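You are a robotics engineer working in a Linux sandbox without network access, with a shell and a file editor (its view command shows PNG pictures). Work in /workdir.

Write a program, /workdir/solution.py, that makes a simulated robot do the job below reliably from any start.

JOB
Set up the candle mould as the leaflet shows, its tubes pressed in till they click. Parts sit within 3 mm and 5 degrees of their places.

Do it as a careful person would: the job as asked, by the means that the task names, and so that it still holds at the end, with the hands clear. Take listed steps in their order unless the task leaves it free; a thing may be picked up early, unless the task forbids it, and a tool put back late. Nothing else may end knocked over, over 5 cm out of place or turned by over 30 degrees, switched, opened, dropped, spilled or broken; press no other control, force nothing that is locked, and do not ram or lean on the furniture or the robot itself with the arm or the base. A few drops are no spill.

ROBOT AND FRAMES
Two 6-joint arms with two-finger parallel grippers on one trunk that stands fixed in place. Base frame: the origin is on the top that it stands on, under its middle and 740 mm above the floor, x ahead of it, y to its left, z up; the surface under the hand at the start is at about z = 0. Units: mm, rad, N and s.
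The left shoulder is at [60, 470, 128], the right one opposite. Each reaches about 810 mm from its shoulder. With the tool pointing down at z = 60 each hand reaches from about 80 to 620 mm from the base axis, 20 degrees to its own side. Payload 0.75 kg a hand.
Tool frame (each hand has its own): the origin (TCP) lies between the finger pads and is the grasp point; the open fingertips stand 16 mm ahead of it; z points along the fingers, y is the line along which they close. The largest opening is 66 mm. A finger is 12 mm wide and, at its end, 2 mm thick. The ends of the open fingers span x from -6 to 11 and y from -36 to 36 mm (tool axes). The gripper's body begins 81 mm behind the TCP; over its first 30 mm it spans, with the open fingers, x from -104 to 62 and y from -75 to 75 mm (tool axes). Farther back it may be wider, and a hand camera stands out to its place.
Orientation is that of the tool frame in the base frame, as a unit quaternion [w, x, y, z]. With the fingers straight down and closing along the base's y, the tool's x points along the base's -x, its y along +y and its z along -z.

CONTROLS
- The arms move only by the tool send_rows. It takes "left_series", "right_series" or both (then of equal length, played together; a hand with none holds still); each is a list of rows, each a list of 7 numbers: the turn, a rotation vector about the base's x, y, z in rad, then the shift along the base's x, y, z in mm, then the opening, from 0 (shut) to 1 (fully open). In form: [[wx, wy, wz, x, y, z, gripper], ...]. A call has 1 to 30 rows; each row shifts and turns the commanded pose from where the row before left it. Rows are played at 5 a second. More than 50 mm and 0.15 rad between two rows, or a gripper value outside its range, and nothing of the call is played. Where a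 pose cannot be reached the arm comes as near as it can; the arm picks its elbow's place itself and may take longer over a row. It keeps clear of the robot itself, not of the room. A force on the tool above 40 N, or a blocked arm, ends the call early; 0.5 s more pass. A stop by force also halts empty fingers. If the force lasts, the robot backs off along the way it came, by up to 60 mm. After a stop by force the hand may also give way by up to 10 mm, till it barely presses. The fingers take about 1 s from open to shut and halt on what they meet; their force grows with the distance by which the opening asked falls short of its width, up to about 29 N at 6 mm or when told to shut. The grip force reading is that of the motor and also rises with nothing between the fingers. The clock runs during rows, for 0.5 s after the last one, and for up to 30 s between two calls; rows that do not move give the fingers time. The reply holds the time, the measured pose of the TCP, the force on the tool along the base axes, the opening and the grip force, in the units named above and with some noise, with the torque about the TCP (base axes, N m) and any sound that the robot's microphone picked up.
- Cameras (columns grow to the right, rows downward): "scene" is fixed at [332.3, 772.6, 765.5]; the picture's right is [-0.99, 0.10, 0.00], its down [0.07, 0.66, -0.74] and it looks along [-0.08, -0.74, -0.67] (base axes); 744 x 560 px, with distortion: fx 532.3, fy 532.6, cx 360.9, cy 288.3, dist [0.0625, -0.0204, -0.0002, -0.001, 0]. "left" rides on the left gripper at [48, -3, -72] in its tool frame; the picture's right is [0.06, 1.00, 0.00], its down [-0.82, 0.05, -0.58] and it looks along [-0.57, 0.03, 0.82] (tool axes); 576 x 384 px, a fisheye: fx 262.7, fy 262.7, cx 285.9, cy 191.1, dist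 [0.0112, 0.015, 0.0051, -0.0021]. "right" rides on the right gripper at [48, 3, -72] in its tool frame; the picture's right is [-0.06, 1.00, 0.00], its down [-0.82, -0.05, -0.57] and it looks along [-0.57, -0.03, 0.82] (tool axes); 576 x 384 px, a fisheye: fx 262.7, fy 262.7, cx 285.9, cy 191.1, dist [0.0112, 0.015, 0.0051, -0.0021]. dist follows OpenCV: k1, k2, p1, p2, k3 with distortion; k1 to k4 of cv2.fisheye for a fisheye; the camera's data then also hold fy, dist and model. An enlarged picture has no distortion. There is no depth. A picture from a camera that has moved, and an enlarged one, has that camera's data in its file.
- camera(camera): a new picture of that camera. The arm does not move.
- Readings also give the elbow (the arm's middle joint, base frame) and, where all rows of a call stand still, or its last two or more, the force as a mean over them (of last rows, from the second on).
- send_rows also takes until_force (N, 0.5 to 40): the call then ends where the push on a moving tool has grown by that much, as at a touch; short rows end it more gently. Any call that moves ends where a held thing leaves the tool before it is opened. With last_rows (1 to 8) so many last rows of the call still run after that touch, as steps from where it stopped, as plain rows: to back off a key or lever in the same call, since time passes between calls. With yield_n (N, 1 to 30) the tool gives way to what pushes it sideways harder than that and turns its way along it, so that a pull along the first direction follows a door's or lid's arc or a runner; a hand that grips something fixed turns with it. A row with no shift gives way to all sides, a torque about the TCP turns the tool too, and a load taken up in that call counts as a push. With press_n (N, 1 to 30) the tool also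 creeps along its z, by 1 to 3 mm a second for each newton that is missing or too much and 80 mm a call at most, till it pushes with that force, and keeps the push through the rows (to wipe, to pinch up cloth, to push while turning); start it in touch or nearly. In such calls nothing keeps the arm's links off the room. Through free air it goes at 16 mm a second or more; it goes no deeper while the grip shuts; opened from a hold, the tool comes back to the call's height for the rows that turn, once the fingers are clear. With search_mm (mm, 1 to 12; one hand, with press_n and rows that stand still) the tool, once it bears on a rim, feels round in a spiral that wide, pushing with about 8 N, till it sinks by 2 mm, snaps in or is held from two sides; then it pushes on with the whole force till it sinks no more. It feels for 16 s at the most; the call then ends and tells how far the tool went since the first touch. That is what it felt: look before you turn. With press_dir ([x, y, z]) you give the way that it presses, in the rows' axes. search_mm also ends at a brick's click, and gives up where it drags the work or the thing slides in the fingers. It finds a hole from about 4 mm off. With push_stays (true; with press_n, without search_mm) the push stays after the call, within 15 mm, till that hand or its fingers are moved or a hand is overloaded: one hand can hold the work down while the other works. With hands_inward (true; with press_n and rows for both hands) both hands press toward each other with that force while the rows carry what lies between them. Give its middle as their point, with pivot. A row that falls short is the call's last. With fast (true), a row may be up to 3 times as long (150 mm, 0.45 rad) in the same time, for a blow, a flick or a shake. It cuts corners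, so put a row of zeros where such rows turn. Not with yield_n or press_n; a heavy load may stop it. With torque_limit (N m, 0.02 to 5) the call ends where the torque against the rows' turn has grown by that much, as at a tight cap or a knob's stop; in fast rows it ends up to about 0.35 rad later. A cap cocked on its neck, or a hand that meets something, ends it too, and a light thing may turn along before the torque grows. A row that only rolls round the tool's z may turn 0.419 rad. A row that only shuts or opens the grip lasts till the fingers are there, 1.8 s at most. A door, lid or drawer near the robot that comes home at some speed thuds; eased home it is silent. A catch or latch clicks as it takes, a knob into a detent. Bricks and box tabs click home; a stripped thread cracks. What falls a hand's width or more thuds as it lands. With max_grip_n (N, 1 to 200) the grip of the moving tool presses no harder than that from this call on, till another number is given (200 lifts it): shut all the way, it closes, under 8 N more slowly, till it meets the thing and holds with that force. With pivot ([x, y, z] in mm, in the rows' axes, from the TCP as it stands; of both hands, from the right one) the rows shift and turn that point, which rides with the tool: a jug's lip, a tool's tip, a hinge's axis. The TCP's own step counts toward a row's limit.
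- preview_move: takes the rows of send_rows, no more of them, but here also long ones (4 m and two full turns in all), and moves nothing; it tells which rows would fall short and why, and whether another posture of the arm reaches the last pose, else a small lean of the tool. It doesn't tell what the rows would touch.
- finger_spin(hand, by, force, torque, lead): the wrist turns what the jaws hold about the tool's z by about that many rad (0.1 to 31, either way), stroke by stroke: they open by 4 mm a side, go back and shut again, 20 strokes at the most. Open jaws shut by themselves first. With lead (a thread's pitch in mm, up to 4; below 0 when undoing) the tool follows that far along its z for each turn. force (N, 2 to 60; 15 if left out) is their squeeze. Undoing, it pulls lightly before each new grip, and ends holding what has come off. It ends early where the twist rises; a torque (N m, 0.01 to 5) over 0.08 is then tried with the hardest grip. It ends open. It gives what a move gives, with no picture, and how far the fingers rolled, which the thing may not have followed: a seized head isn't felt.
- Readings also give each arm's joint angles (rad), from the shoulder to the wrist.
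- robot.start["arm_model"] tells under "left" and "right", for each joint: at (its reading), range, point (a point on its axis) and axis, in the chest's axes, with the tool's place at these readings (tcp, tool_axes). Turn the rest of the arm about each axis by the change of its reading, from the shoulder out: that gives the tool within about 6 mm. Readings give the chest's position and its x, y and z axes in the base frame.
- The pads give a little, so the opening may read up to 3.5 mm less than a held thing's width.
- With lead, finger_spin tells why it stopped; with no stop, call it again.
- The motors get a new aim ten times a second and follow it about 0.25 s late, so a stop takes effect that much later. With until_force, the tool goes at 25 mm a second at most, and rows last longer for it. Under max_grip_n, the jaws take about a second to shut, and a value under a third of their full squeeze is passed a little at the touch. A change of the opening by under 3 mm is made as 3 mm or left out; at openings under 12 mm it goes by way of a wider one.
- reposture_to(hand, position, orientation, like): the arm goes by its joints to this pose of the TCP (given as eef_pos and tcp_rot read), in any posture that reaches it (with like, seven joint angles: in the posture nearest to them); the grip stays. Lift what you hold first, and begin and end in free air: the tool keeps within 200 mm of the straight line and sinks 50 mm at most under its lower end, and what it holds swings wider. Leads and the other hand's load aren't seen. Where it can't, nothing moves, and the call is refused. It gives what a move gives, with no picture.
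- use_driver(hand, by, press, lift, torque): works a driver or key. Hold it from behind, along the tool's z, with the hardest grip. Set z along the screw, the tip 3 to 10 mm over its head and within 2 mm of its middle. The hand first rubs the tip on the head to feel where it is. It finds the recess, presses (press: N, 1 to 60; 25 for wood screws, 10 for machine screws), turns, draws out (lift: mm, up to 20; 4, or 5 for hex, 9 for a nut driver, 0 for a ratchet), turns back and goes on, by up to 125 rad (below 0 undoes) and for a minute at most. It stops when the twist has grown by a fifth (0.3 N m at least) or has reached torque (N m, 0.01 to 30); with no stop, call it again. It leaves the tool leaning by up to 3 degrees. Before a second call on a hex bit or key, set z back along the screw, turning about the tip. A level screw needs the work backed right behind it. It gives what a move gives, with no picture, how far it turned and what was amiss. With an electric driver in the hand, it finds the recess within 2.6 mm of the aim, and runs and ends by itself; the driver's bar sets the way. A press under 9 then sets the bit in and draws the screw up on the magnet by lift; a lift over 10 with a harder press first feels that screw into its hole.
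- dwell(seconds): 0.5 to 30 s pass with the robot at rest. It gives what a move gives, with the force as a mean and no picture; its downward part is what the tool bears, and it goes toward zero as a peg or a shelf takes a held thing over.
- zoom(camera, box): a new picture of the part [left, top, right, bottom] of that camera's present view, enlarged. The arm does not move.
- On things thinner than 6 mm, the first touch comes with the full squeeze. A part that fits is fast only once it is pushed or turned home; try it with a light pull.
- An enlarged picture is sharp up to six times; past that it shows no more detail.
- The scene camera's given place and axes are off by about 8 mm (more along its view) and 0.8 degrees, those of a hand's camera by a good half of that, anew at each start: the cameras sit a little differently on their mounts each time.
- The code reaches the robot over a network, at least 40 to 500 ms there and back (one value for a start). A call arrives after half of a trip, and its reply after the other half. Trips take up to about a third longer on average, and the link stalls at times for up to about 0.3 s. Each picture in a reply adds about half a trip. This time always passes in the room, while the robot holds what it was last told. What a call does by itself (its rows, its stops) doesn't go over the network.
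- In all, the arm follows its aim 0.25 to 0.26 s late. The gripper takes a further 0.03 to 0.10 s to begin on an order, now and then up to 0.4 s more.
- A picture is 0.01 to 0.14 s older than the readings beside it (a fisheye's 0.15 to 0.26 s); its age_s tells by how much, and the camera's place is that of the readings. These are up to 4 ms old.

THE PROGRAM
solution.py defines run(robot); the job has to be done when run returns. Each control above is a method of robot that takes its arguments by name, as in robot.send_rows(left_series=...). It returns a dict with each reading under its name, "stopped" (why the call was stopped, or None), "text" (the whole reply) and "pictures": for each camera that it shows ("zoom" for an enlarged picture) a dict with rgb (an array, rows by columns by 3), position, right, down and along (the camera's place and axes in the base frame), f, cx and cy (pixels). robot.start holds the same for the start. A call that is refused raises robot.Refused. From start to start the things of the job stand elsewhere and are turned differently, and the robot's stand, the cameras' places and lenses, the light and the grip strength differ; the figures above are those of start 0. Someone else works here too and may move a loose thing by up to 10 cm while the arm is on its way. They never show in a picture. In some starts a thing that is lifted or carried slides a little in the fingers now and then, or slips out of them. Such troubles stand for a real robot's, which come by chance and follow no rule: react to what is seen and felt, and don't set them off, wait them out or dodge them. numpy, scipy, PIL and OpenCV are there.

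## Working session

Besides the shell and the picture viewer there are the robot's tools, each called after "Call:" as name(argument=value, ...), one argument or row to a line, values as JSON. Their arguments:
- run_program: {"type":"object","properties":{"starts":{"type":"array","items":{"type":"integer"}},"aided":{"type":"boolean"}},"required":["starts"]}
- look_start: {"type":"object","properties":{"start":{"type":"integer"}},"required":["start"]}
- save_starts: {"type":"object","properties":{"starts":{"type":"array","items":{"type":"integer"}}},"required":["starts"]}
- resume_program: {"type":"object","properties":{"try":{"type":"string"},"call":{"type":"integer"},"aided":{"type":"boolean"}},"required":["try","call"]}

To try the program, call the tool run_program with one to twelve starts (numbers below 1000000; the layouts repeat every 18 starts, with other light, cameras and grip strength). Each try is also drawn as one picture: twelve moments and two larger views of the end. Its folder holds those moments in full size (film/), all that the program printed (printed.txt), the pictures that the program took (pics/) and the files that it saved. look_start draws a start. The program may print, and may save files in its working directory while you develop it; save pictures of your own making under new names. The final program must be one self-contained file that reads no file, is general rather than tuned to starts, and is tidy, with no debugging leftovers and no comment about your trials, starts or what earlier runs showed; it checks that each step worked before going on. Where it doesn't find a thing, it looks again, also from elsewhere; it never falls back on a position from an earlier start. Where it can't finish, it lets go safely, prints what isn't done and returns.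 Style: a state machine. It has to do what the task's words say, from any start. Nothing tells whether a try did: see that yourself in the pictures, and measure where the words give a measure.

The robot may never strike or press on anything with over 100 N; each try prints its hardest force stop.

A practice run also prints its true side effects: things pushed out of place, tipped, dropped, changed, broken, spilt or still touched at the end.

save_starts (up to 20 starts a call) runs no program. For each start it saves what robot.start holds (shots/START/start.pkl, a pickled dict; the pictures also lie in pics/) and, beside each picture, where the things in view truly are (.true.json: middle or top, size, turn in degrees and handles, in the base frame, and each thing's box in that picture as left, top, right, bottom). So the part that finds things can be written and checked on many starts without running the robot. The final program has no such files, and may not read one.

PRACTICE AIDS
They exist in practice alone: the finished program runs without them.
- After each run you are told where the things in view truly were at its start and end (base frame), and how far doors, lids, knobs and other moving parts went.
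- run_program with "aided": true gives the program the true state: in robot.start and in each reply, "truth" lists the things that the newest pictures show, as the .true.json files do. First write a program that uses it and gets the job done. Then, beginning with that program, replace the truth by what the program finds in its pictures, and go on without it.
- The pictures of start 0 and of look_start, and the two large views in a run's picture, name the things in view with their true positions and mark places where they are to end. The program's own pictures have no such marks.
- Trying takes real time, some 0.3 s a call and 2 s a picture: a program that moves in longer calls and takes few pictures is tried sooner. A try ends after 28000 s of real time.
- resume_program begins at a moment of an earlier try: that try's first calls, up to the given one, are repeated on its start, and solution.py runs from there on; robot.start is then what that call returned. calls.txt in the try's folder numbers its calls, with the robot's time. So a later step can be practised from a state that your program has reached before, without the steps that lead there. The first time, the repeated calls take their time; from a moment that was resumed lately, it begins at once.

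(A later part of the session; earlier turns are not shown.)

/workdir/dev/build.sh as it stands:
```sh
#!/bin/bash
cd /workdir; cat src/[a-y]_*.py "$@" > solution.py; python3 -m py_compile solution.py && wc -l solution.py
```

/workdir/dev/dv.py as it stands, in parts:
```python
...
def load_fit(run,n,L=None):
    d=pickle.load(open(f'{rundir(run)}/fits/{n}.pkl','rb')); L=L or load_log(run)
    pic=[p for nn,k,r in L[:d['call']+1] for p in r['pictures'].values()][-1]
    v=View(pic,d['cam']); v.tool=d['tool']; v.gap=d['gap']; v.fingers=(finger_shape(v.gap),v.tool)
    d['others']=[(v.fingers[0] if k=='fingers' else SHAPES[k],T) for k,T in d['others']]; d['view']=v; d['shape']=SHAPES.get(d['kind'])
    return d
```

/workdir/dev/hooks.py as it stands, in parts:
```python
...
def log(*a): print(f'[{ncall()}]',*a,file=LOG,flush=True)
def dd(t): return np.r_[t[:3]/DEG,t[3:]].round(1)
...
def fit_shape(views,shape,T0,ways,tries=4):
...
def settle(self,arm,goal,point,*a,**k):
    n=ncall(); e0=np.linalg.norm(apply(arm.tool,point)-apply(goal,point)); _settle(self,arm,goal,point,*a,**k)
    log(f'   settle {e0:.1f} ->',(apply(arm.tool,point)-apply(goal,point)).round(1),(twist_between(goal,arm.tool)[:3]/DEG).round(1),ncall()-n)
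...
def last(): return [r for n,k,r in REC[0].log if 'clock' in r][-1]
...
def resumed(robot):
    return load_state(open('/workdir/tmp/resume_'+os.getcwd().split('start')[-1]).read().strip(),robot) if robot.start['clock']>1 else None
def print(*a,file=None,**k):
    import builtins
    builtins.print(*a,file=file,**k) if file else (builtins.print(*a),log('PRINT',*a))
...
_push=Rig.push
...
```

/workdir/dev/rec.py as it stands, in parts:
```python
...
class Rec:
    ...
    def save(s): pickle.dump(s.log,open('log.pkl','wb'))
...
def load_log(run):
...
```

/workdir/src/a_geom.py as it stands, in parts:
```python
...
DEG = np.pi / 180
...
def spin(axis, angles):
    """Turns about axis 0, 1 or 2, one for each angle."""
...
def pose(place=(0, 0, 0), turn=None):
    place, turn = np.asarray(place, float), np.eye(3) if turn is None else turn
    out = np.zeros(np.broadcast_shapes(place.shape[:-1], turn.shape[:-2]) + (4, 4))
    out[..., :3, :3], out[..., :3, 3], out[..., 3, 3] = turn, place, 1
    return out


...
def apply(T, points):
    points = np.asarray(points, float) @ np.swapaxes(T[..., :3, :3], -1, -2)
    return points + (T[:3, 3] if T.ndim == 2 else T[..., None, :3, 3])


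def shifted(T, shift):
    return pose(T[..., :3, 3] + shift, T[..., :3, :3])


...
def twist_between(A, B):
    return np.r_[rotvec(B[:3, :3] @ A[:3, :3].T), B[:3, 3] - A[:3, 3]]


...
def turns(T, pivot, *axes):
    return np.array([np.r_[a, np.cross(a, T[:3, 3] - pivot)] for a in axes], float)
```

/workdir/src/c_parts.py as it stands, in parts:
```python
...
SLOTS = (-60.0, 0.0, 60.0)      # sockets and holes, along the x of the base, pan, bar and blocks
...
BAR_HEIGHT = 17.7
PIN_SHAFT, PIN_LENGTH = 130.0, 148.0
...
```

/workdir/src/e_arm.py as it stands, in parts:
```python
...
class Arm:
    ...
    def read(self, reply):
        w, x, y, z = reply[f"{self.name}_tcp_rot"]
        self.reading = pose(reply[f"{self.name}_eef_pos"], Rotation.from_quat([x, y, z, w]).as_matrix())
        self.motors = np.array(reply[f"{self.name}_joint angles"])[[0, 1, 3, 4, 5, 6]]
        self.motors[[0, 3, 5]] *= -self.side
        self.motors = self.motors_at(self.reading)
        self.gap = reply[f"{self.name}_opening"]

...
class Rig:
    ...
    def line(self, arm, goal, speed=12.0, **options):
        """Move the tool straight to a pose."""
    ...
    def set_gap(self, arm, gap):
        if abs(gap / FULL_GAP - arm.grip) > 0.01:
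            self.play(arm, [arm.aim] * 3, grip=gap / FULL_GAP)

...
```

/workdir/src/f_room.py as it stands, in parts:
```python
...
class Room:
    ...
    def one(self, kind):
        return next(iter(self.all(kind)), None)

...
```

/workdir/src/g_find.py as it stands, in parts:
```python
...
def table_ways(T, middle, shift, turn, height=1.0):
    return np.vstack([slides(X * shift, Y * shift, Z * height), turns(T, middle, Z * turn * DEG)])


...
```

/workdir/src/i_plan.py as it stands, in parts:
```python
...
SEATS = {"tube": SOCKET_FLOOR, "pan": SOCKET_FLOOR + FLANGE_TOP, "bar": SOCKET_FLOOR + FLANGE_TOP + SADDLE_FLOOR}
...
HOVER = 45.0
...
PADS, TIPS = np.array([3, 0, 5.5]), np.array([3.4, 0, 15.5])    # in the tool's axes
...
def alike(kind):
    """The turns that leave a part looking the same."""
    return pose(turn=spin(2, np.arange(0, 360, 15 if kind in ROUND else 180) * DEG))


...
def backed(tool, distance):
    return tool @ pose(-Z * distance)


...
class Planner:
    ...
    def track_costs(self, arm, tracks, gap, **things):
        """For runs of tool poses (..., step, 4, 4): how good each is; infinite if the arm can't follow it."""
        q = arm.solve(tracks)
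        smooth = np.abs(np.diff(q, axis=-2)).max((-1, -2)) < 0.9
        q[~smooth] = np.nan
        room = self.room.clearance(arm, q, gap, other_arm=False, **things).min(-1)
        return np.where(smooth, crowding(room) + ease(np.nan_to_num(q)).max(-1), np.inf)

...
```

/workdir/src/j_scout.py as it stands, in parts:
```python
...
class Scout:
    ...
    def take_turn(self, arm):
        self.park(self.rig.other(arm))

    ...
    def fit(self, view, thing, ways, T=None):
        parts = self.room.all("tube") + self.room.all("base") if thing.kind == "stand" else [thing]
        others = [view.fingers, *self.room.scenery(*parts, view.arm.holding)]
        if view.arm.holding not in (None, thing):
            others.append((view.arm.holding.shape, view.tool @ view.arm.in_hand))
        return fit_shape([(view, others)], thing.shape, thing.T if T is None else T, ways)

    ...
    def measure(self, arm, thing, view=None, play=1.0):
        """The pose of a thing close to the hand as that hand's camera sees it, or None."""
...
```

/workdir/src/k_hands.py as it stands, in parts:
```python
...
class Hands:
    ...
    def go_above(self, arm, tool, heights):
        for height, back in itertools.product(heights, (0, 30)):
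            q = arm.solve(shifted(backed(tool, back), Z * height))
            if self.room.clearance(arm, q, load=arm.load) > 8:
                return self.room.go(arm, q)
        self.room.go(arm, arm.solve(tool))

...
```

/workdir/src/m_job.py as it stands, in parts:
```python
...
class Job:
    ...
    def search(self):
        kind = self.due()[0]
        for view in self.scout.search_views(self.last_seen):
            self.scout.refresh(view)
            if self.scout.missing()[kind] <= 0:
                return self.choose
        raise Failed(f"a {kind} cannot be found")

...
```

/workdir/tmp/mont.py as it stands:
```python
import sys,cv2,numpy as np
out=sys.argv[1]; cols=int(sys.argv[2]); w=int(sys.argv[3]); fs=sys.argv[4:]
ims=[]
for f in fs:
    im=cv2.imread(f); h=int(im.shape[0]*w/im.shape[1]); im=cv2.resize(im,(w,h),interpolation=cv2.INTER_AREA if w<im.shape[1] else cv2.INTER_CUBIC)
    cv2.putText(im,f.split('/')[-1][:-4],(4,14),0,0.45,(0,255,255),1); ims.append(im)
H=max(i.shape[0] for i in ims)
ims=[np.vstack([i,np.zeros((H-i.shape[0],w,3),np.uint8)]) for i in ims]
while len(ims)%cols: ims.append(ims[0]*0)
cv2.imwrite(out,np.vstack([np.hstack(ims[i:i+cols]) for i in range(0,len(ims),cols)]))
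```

```bash
cd /workdir; cut -c1-190 runs/018_start37/out.txt; echo; cut -c1-190 runs/019_start47/out.txt
```

```text
[1] [7.54 7.76]
[4]    fit1 measure bar 0.91 n111 m0.65 [-0.2 -0.1  0.  -1.2 -2.1  3.8]
[4] seen [-0.2 -0.1  0.  -1.2 -2.1  3.8]
[5]    settle 1.0 -> [ 0.3 -0.3 -1. ] [-0.4 -0.1  0.1] 0
[6]    on [ 0.5  0.1  0.1  0.1  0.3 -2.2] [-1.8, 6.5, -4.6] []
[7]    push 10 [-0.1 -0.1  0.1  0.5 -0.8 -0.6] [-0.56, 2.89, 7.24] []
[8]    push 20 [ 0.1 -0.1  0.1  0.5 -0.7 -0.7] [-0.14, 1.51, 13.46] []
[9]    push 27 [-0.1 -0.1  0.1  0.4 -0.5 -0.8] [1.4, -5.6, 20.05] []
[10]    push 34 [ 0.1 -0.1  0.1  0.5 -0.5 -0.8] [1.07, -3.27, 25.32] []
[11]    out [ 0.4  0.1  0.  -0.1 -0.4 21.7] [0.0, 0.4, -1.7] []
[11] [inf inf]
[11] Traceback (most recent call last):
  File "solution.py", line 2096, in run
    rig.line(arm,backed(best,25),10)
    ~~~~~~~~^^^^^^^^^^^^^^^^^^^^^^^^
  File "solution.py", line 850, in line
    raise Stopped("the arm cannot follow that line")
<run_path>.Stopped: the arm cannot follow that line


[1] [inf inf]
[4]    fit1 measure bar 0.89 n94 m0.58 [-1.1  0.  -0.   0.4  1.6  3.5]
[4] seen [-1.1  0.  -0.   0.4  1.6  3.5]
[8]    settle 1.5 -> [-0.2  0.4  0.9] [-0.1 -0.  -0.1] 3
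[9]    on [-0.1 -0.   0.1  0.2 -0.5 -1.2] [4.2, -7.0, 2.2] []
[10]    push 10 [ 0.2  0.2 -0.2 -0.7  0.2 -0.2] [-3.3, 6.25, 5.95] []
[11]    push 20 [-0.1  0.1 -0.2 -0.8  0.3 -0.3] [0.29, -0.92, 15.27] []
[12]    push 27 [ 0.2  0.2 -0.2 -0.8  0.4 -0.3] [-3.5, 6.35, 13.98] []
[13]    push 34 [ 0.  -0.  -0.2 -0.8  0.5 -0.4] [1.41, -4.02, 24.42] []
[14]    out [ 0.2  0.1  0.1  0.   2.  25.5] [-1.5, 4.4, -3.3] []
[14] [inf inf]
[14] Traceback (most recent call last):
  File "solution.py", line 2096, in run
    rig.line(arm,backed(best,25),10)
    ~~~~~~~~^^^^^^^^^^^^^^^^^^^^^^^^
  File "solution.py", line 850, in line
    raise Stopped("the arm cannot follow that line")
<run_path>.Stopped: the arm cannot follow that line
```

```bash
cd /workdir; cat > dev/x5.py <<'E'
def rep(arm,tool,tag):
    r=last(); log('  ',tag,dd(twist_between(tool,arm.tool)),r.get(arm.name+'_mean force') or r[arm.name+'_wrist_force'],[l for l in r['text'].split('\n') if 'heard' in l])
def run(robot):
    R=REC[0]=Rec(robot)
    try:
        J=resumed(R); rig=J.rig
        for a in rig.arms: a.read(robot.start); a.holding=None
        arm=rig.arms[0]; bar=J.room.one('bar'); J.scout.take_turn(arm); rig.set_gap(arm,0); B=J.room.one('base').T
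        def tops(slot,z): return B@pose((slot,0,z))@alike('bar')@pose(turn=spin(1,np.pi))@pose(-TIPS)
        at=tops(0,SEATS['pin']+PIN_LENGTH); c=J.planner.track_costs(arm,np.stack([backed(at,60),backed(at,40)],-3),0); log(c); k=c.argmin()
        J.hands.go_above(arm,backed(at[k],HOVER),(40,20,0)); rig.line(arm,backed(at[k],25),10)
        seen=J.scout.measure(arm,bar,None,2); log('seen',dd(twist_between(bar.T,seen))); fix=seen[:3,3]-bar.T[:3,3]
        def press_all(pins):
          for slot in (0,-60,60):
            tool=shifted(tops(slot,SEATS['pin']+(PIN_LENGTH if slot in pins else PIN_SHAFT))[k],fix)
            rig.line(arm,shifted(tops(slot,SEATS['pin']+PIN_LENGTH+22)[k],fix),10)
            rig.line(arm,backed(tool,5),6); rig.settle(arm,backed(tool,5),TIPS,1.0,Z); rig.line(arm,tool,3,free=False); rep(arm,tool,f'on {slot}')
            t0=arm.tool
            for f in (14,24,34):
                _push(rig,arm,t0,-Z*f,apply(t0,TIPS)); rep(arm,t0,f'push {f}')
            rig.line(arm,shifted(tops(slot,SEATS['pin']+PIN_LENGTH+22)[k],fix),6,free=False); rep(arm,t0,'out')
        pins=(0,-60) if os.getcwd().endswith('37') else (0,60)
        pins=[s for s in SLOTS if round((B[:3,0]*s)[1]/60)*60 in pins]; log(pins)
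        press_all(pins)
        y=B[:3,1]; t0=shifted(tops(30,SEATS['bar']+BAR_HEIGHT-5)[k],fix+y*(8.05+3))
        rig.line(arm,shifted(t0,Z*45+y*5),8); rig.line(arm,shifted(t0,y*5),6)
        for s in (0,1,2,3,4,5,6,7,8,9,10,11,0,-5):
            rig.line(arm,shifted(t0,-y*s),2,free=False); rep(arm,t0,f'side {s}')
            if s>0: 
                seen=J.scout.measure(arm,bar,None,3)
                if seen is not None: log('      bar moved',(seen[:3,3]-bar.T[:3,3]-fix).round(1))
        rig.line(arm,shifted(t0,Z*45+y*5),8); rep(arm,t0,'up')
        press_all(pins)
    except Exception: log(traceback.format_exc())
    finally: R.save()
E
dev/build.sh dev/hooks.py dev/x5.py
```

```text
2115 solution.py
```

Call:
resume_program(
  try="015_start47",
  call=480,
)

```text
start 47: the program ran to its end; ended at 1087 s after 14 calls; force stops 0; side effects: none; picture: runs/020_start47/film.png
truly, at the start (base frame, mm): pouring pan middle [272.0, -362.0, 13.0], turned 150.0 degrees; wick bar middle [409.0, -190.0, 9.0], turned 62.0 degrees; wick pin middle [316.0, 352.0, 79.0], turned -79.0 degrees; wick pin middle [328.0, 293.0, 79.0], turned -79.0 degrees; wick pin middle [339.0, 235.0, 79.0], turned -79.0 degrees; mould tube middle [401.0, 8.0, 14.0], turned -105.0 degrees; mould tube middle [223.0, 121.0, 60.0], turned 147.0 degrees; mould tube middle [448.0, 142.0, 14.0], turned 154.0 degrees; pin block middle [326.0, 294.0, 25.0], turned -79.0 degrees; tube block middle [230.0, 270.0, 11.0], turned -90.0 degrees; leaflet middle [662.0, -68.0, 133.0], turned -90.0 degrees
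truly, at the end (base frame, mm): pouring pan middle [259.0, 0.0, 147.0], turned -90.0 degrees; wick bar middle [259.0, 0.0, 158.0], turned -90.0 degrees; wick pin middle [258.0, 0.0, 111.0], turned -47.0 degrees; wick pin middle [258.0, 59.0, 111.0], turned -37.0 degrees; mould tube middle [260.0, 0.0, 80.0], turned 16.0 degrees; mould tube middle [260.0, -60.0, 80.0], turned 133.0 degrees; mould tube middle [260.0, 60.0, 80.0], turned -16.0 degrees; tube block middle [230.0, 270.0, 11.0], turned -90.0 degrees; pin block middle [326.0, 294.0, 25.0], turned -79.0 degrees; leaflet middle [662.0, -68.0, 133.0], turned -90.0 degrees
```

```bash
cd /workdir; grep -v -E "fit|settle" runs/020_start47/out.txt | cut -c1-190 
```

```text
[1] [inf inf]
[4] seen [-0.7  0.1  0.  -0.   1.7  3.1]
[4] [0.0, 60.0]
[10]    on 0 [-0.1  0.1 -0.1 -0.9 -0.6 -0.8] [1.3, -2.7, 1.0] []
[11]    push 14 [-0.2 -0.2 -0.  -0.1 -0.3 -0.3] [3.53, -7.28, 17.38] []
[12]    push 24 [-0.   0.  -0.  -0.3 -0.3 -0.3] [-0.6, 1.99, 16.92] []
[13]    push 34 [-0.2 -0.1 -0.  -0.2 -0.3 -0.4] [4.26, -9.4, 29.22] []
[14]    out [ 0.5  0.   0.1  1.   1.  19.8] [0.6, -0.7, 0.4] []
[14] Traceback (most recent call last):
  File "solution.py", line 2104, in run
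    press_all(pins)
    ~~~~~~~~~^^^^^^
  File "solution.py", line 2096, in press_all
    rig.line(arm,shifted(tops(slot,SEATS['pin']+PIN_LENGTH+22)[k],fix),10)
    ~~~~~~~~^^^^^^^^^^^^^^^^^^^^^^^^^^^^^^^^^^^^^^^^^^^^^^^^^^^^^^^^^^^^^^
  File "solution.py", line 850, in line
    raise Stopped("the arm cannot follow that line")
<run_path>.Stopped: the arm cannot follow that line
```

```bash
cd /workdir; cat tmp/s1.py; python3 tmp/s1.py 015_start37 96 121; python3 tmp/s1.py 015_start37 180 184; python3 tmp/s1.py 015_start40 70 75
```

```text
exec(open('/workdir/dev/dv.py').read())
run,a,b=sys.argv[1],int(sys.argv[2]),int(sys.argv[3])
L=pickle.load(open(f'/workdir/runs/{run}/log.pkl','rb'))
class F: start=L[0][2]
rig=Rig(F)
for i,(n,k,r) in enumerate(L):
    if n!='send_rows' or 'left_eef_pos' not in r: continue
    arm=rig.arms['right_series' in k]; m0=arm.motors.copy()
    T=arm.chain(arm.aim)[0]; aims=[]
    for row in k[arm.name+'_series']:
        T=twisted(T,np.array(row[:6])); aims.append(arm.solve(T,False))
    arm.aim=aims[-1]
    for x in rig.arms: x.read(r)
    if a<=i<=b: print(i,'moved',((arm.motors-m0)*1e3).round(1),'lead',((aims[-2]-arm.motors)*1e3).round(1),'rest',((aims[-1]-arm.motors)*1e3).round(1))
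96 moved [ 175.8  593.  -167.5  103.    13.4 1730.5] lead [  8.4  -1.  -31.9  12.7  -0.7  -0.9] rest [  5.3 -15.8 -22.9  10.2   2.5   2.8]
98 moved [  9.7  40.1  18.1  14.8 -29.8 -58.7] lead [  4.2  -8.2 -11.1  10.7   4.9   0.5] rest [  1.  -23.2 -21.4   7.4   8.    4.3]
99 moved [-0.2 -4.6  6.8 -1.9  2.6 -4.6] lead [ -4.2 -33.9 -14.8   5.7   8.5  -0.4] rest [ -1.3 -19.3 -24.6   8.9   5.7   3.1]
100 moved [-2.3  2.4 -7.1  0.9  2.7  2.3] lead [ -4.9  -7.  -28.3  11.3   2.9   0.3] rest [ -0.8 -21.1 -19.1   8.4   2.9   0.4]
101 moved [-1.1 -1.8  2.7  0.8 -2.  -0.7] lead [ -4.7 -33.7 -11.8   7.6   2.2  -2.4] rest [ -0.3 -19.8 -20.1   7.6   4.9   1.2]
103 moved [ -1.4  17.5  14.8  19.4 -10.8 -40.1] lead [  0.9   5.   -0.7  -2.9 -10.9 -11.8] rest [ 0.9 -8.9 -9.4 -5.8 -8.  -7.8]
104 moved [  2.6 -28.  -25.5  -1.4  22.3  46.9] lead [ -2.8 -33.5 -32.3   2.5  10.1  10. ] rest [ -2.8 -19.7 -23.5   5.3   7.1   6. ]
106 moved [ -4.9 -17.5 -19.8  -0.4  23.3  27.2] lead [ -7.4 -34.4 -24.2  14.1   7.7   4.5] rest [ -3.  -20.8 -15.4  11.3   4.8   0.6]
108 moved [ -1.3  35.1  27.2   6.4 -24.3 -55. ] lead [ -6.2 -11.5  -1.9  13.1  -1.4  -3.1] rest [ -1.5 -25.4  -9.4   9.8   1.4   0.3]
109 moved [ -0.1  -1.8  15.5   2.1 -12.4  -6.8] lead [ -1.3 -36.   -8.   11.6   5.3  -3.5] rest [ -1.3 -22.3 -17.    8.3   8.8  -0.2]
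111 moved [ -4.2  14.   20.5  22.5  -6.  -43. ] lead [  2.6   3.2   1.1  -3.2 -13.3 -11.1] rest [  2.6 -10.6  -7.6  -6.3 -10.5  -7.4]
112 moved [  3.  -26.2 -30.3  -7.4  21.5  50.6] lead [ -4.5 -39.4 -20.5   8.9   9.8   4.9] rest [ -4.5 -25.7 -11.7  12.    6.9   1.2]
114 moved [ -0.7 -12.9 -27.   -6.4  25.9  41.6] lead [ -7.7 -42.2 -21.7   3.4   5.9   7.8] rest [ -3.  -28.6 -12.9   6.5   3.1   4.2]
116 moved [ -0.1  16.   35.6   0.2 -32.4 -47.8] lead [-1.7 -1.3 -9.7 12.6  5.1 -4.7] rest [ -1.7 -15.8 -17.8   8.7   7.3  -0.1]
117 moved [ -0.3  15.7   0.4   0.9   4.2 -10.4] lead [  3.4  -5.9 -16.4  12.9   1.4  -2.7] rest [ -1.4 -22.8 -16.6   8.8   1.5   2.4]
118 moved [ 0.7  0.4 -1.7  3.  -1.7 -2. ] lead [  3.5 -40.7 -22.1  10.3   1.6   9.9] rest [ -1.6 -24.1 -14.8   6.1   3.1   5. ]
120 moved [ -2.9  34.9  13.2   8.2 -13.6 -43.1] lead [  0.6 -12.    0.1   5.3  -3.8  -4.5] rest [  0.6 -29.3  -6.9   1.4  -1.8   1.3]
121 moved [-1.4  3.1  1.4  8.9  1.6 -0.1] lead [ -0.3   6.9   0.2 -15.1  -4.9   2.9] rest [ -0.3   6.9   0.2 -15.1  -4.9   2.9]
180 moved [ -2.8   8.4  61.2  10.2 -67.3  -6.4] lead [ -8.5  -2.5 -15.9   4.9  -1.   -4. ] rest [ -2.3 -13.8 -23.    3.1   2.9  -2.1]
181 moved [-6.9 -0.2  9.4  8.4 -6.  -9.5] lead [ -3.6 -13.5 -14.9  -0.1  -6.5   2.1] rest [  2.8 -13.4 -22.6  -3.   -2.4   5.1]
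182 moved [ 5.5  0.2 -2.5 -5.4 -2.   6.4] lead [  5.5 -13.7 -11.6  -1.8  -8.3   3.3] rest [ -0.6 -13.7 -19.4   0.5  -3.7   1. ]
184 moved [ -0.8   1.7  20.    0.7 -32.5  -1.2] lead [ -7.4   1.8   2.2   3.7 -15.6  -2.6] rest [ -1.8  -9.4  -6.2   1.8 -10.6  -0.6]
70 moved [  0.1   5.3 -10.6   3.8   9.6  -2.2] lead [ -1.   -9.8 -19.2  -3.4  -0.8  -5. ] rest [ -1.  -25.8 -14.   -6.1  -5.   -1.2]
71 moved [-0.5  0.1 -2.   4.6 -6.  -1.1] lead [ -0.5 -26.  -18.7 -11.   -4.5  -6.1] rest [ -0.5 -26.  -12.8 -10.9  -0.8  -1.4]
73 moved [ 0.4 -1.   4.  -7.3  2.7  4.9] lead [ -1.3 -41.6 -10.   -7.7   1.   -5.2] rest [ -1.3 -25.5 -15.6  -5.2  -2.2  -5. ]
75 moved [  0.6  25.2   6.5 -30.   -7.8  37.9] lead [  3.8  -4.4   1.9  -0.  -12.8  14.7] rest [ -1.  -20.3  -3.8   2.5  -9.8   9.6]
```

```bash
cd /workdir; sed -n '/^\[480\]/,/^\[504\]/p' runs/015_start47/out.txt | cut -c1-150; ls runs/015_start47/fits/*.jpg | sed 's/.*\///; s/.jpg//' | sort -n | tail -1
```

```text
[480]    fit161 measure bar 0.91 n149 m0.65 [-0.1  0.1 -0.  -0.3  1.   2.9]
[480]    fit162 measure pin 0.89 n53 m0.48 [-0.7  0.   0.  -0.1 -0.9 -0.4]
[480]    inspect True pin [0. 0. 0. 0. 0. 0.]
[480] >> choose 1059s 
[480] >> take 1059s ('left', 'pin', array([341., 236., 145.]), -60.0, np.float64(10.4), np.float64(35.6))
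[487]    fit163 measure pin 0.98 n114 m0.64 [-0.1  1.5 -0.  -2.9 -0.2  1.8]
[489]    fit164 measure pin 0.95 n101 m0.60 [-0.   0.2 -0.  -0.1 -0.3 -0.6]
[491]    settle 3.6 -> [0.4 0.4 0.2] [ 0.  -0.2 -0.1] 2
[492]    settle 0.6 -> [-0.5  0.1  0.2] [-0.1 -0.1 -0.1] 0
[494] >> carry 1097s 
[495]    fit165 measure_held pin 0.91 n56 m0.51 [-0.2 -0.4  0.1  1.7 -0.7 -0.2]
[497] >> set_in 1109s 
[498]    fit166 measure_held pin 0.90 n31 m0.40 [-3.6  0.6 -0.2 -1.4 -9.1 -0. ]
[498]    fit167 measure_held pin 0.90 n31 m0.40 [-3.7  0.6 -0.2 -1.4 -9.4 -0. ]
[498] PRINT set_in: the pin has shifted in the fingers
[498] >> recover 1109s 
[498] >> carry 1109s 
[499]    fit168 measure_held pin 0.97 n31 m0.43 [-3.5  0.5 -0.2 -1.3 -8.9 -0.3]
[499]    fit169 measure_held pin 1.00 n31 m0.43 [-3.5  0.5 -0.2 -1.3 -9.  -0.3]
[501]    fit170 measure_held pin 0.52 n113 m0.30 [-0.9 -1.7 -0.9  4.3 -2.1 -1.4]
[501]    fit171 measure_held pin 0.94 n32 m0.41 [ -8.8   0.8  -0.2  -2.4 -22.5  -2.2]
[501] PRINT carry: the pin cannot be made out in the hand
[501] >> recover 1109s 
[501] >> carry 1109s 
[502]    fit172 measure_held pin 0.50 n107 m0.29 [-1.1 -1.7 -0.9  4.3 -2.5 -1.3]
[502]    fit173 measure_held pin 0.97 n31 m0.42 [ -9.    0.5  -0.3  -1.7 -23.1  -2.1]
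[504]    fit174 measure_held pin 0.45 n58 m0.19 [-0.6  1.  -0.1 -3.2 -0.8 -0.6]
203
```

```bash
cd /workdir; python3 tmp/mont.py tmp/m1.png 3 480 runs/015_start47/fits/{164,165,166,168,170,171}.jpg
```

```text
(no output)
```

View /workdir/tmp/m1.png

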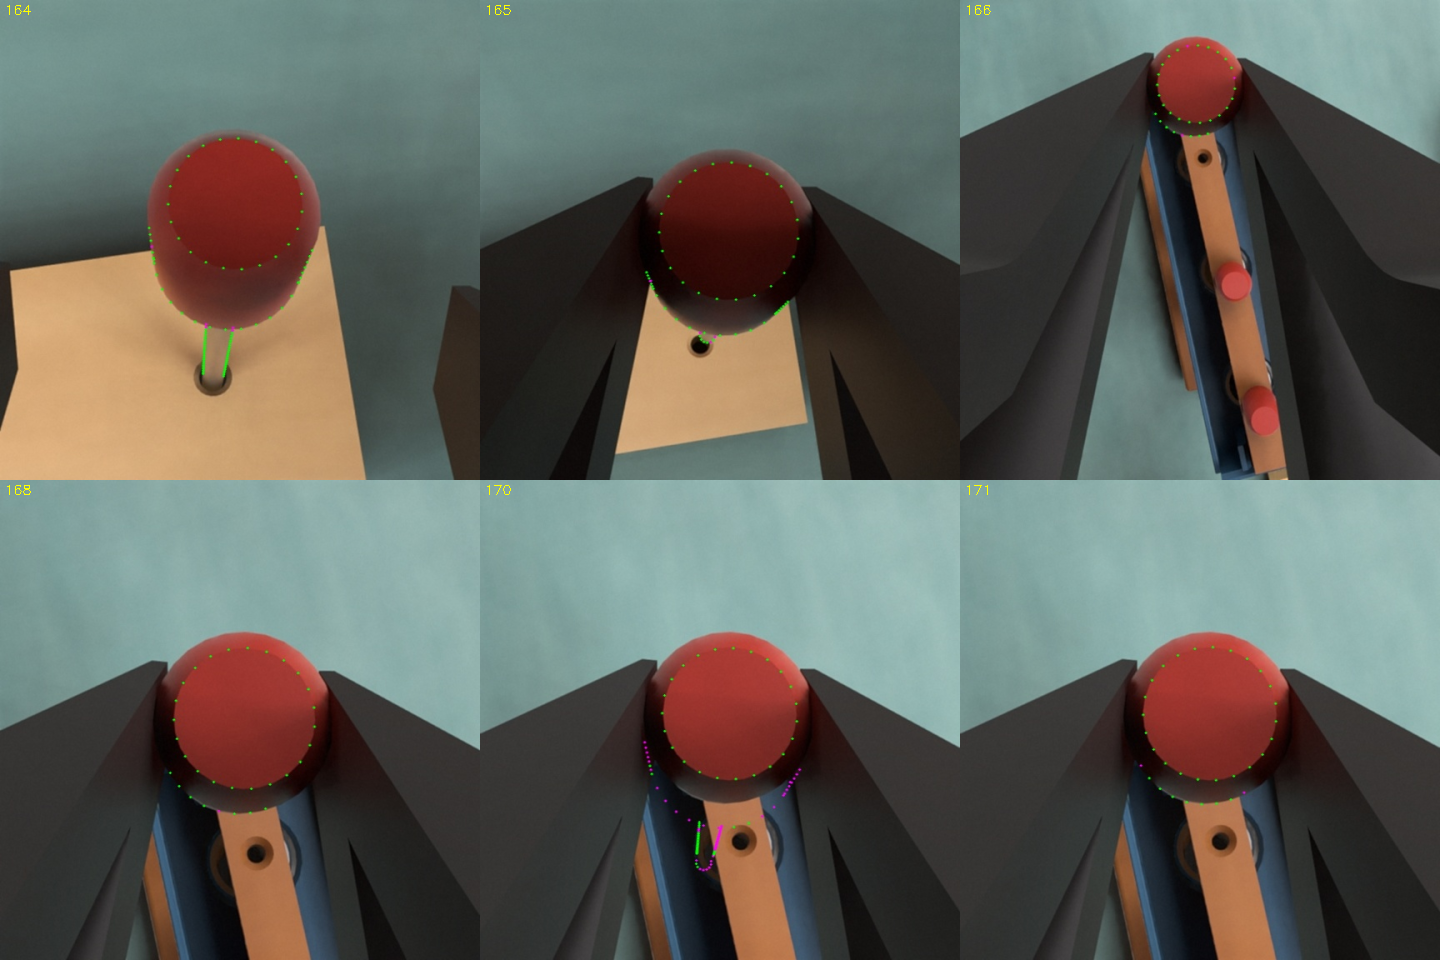

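```bash
cd /workdir; cat > tmp/s6.py <<'E'
exec(open('/workdir/dev/dv.py').read())
import re
cases=[]
for run in ('015_start47','015_start37','015_start40'):
    L=load_log(run)
    for l in open(f'/workdir/runs/{run}/out.txt'):
        m=re.search(r'fit(\d+) measure (pan|bar|stand|base) ',l)
        if m:
            p=load_fit(run,int(m[1]),L)
            if p['T0'][2,3]>100 or p['kind'] in('stand','base'): cases.append((run[-2:],int(m[1]),p))
cases=cases[::2]; print(len(cases))
def ways(p,shift,turn,h,tilt):
    T=p['T0']; mid=apply(T,Z*10)
    return np.vstack([table_ways(T,mid,shift,turn,h),turns(T,mid,X*tilt*DEG,Y*tilt*DEG)])
V={'old':(2.5,1.5,1.3,.4,4),'z2.5':(2.5,1.5,2.5,.4,4),'z2.5 t8':(2.5,1.5,2.5,.4,8),'narrow t8':(2,.6,2.5,.3,8),'narrow t4':(2,.6,2.5,.3,4)}
res={k:[] for k in V}; tm={k:0 for k in V}
for s,n,p in cases:
    p['view'].chamfer
    for k,v in V.items():
        t=time.process_time(); f=fit_shape([(p['view'],p['others'])],p['shape'],p['T0'],ways(p,*v[:4]),v[4]); tm[k]+=time.process_time()-t; res[k].append(f)
    p['view']=None
for i,(s,n,p) in enumerate(cases):
    b=max((res[k][i] for k in V),key=lambda f:f.merit); d=[np.linalg.norm(res[k][i].T[:3,3]-b.T[:3,3]) for k in V]
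    if max(d)>0.8: print(s,n,p['kind'],f'{b.score:.2f} {b.merit:.2f}',np.round(d,1),np.round([res[k][i].merit for k in V],2),(b.T-p['T0'])[:3,3].round(1))
print({k:round(t/len(cases),2) for k,t in tm.items()})
E
time python3 tmp/s6.py
```

```text
64
47 13 base 0.79 0.53 [0.9 0.  0.  0.1 0.1] [0.51 0.53 0.53 0.53 0.53] [ 2.  -0.1  3.3]
47 16 base 0.78 0.53 [0.9 1.8 0.  1.5 1.5] [0.51 0.53 0.53 0.52 0.52] [ 2.3 -0.2  2.9]
47 40 base 0.95 0.63 [1.1 0.  0.  0.1 0.1] [0.62 0.63 0.63 0.63 0.63] [ 1.1 -0.7  3.2]
47 75 pan 0.86 0.62 [5.8 0.  0.  0.  0. ] [0.54 0.62 0.62 0.61 0.61] [-2.2  0.9  4.3]
47 79 pan 0.87 0.64 [6.  0.  0.  0.1 0.1] [0.52 0.64 0.64 0.63 0.63] [-1.9  0.9  4.6]
47 83 pan 0.89 0.65 [5.7 0.  0.  0.1 0. ] [0.53 0.65 0.65 0.65 0.64] [-1.5  0.1  4.2]
47 88 pan 0.85 0.62 [7.7 0.  0.  0.1 0.1] [0.57 0.62 0.62 0.61 0.61] [-2.1 -0.   4.1]
47 92 pan 0.86 0.62 [5.6 0.  0.  0.1 0.1] [0.52 0.62 0.62 0.61 0.61] [-2.2 -0.1  4.2]
47 105 pan 0.87 0.63 [7.2 0.  0.  0.  0. ] [0.51 0.63 0.63 0.63 0.63] [-1.6 -0.3  4.2]
47 117 pan 0.86 0.60 [7.3 0.  0.  0.1 0.1] [0.52 0.6  0.6  0.59 0.59] [-1.7 -0.3  4.1]
47 126 pan 0.89 0.64 [5.4 0.  0.  0.1 0.1] [0.5  0.64 0.64 0.62 0.62] [-1.9 -0.1  4.2]
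47 130 pan 0.83 0.61 [7.9 0.  0.  0.1 0.1] [0.53 0.61 0.61 0.61 0.61] [-2.2 -0.1  4. ]
40 36 base 0.84 0.41 [0.  1.6 3.  0.1 0.1] [0.41 0.39 0.4  0.4  0.4 ] [-2.2  0.6  2.4]
40 64 bar 0.91 0.66 [0.5 1.9 0.  0.5 1.8] [0.64 0.65 0.66 0.65 0.65] [ 0.2  0.  -2.4]
{'old': 0.21, 'z2.5': 0.23, 'z2.5 t8': 0.34, 'narrow t8': 0.3, 'narrow t4': 0.19}
real	1m7.758s
user	1m32.557s
sys	0m0.699s
```

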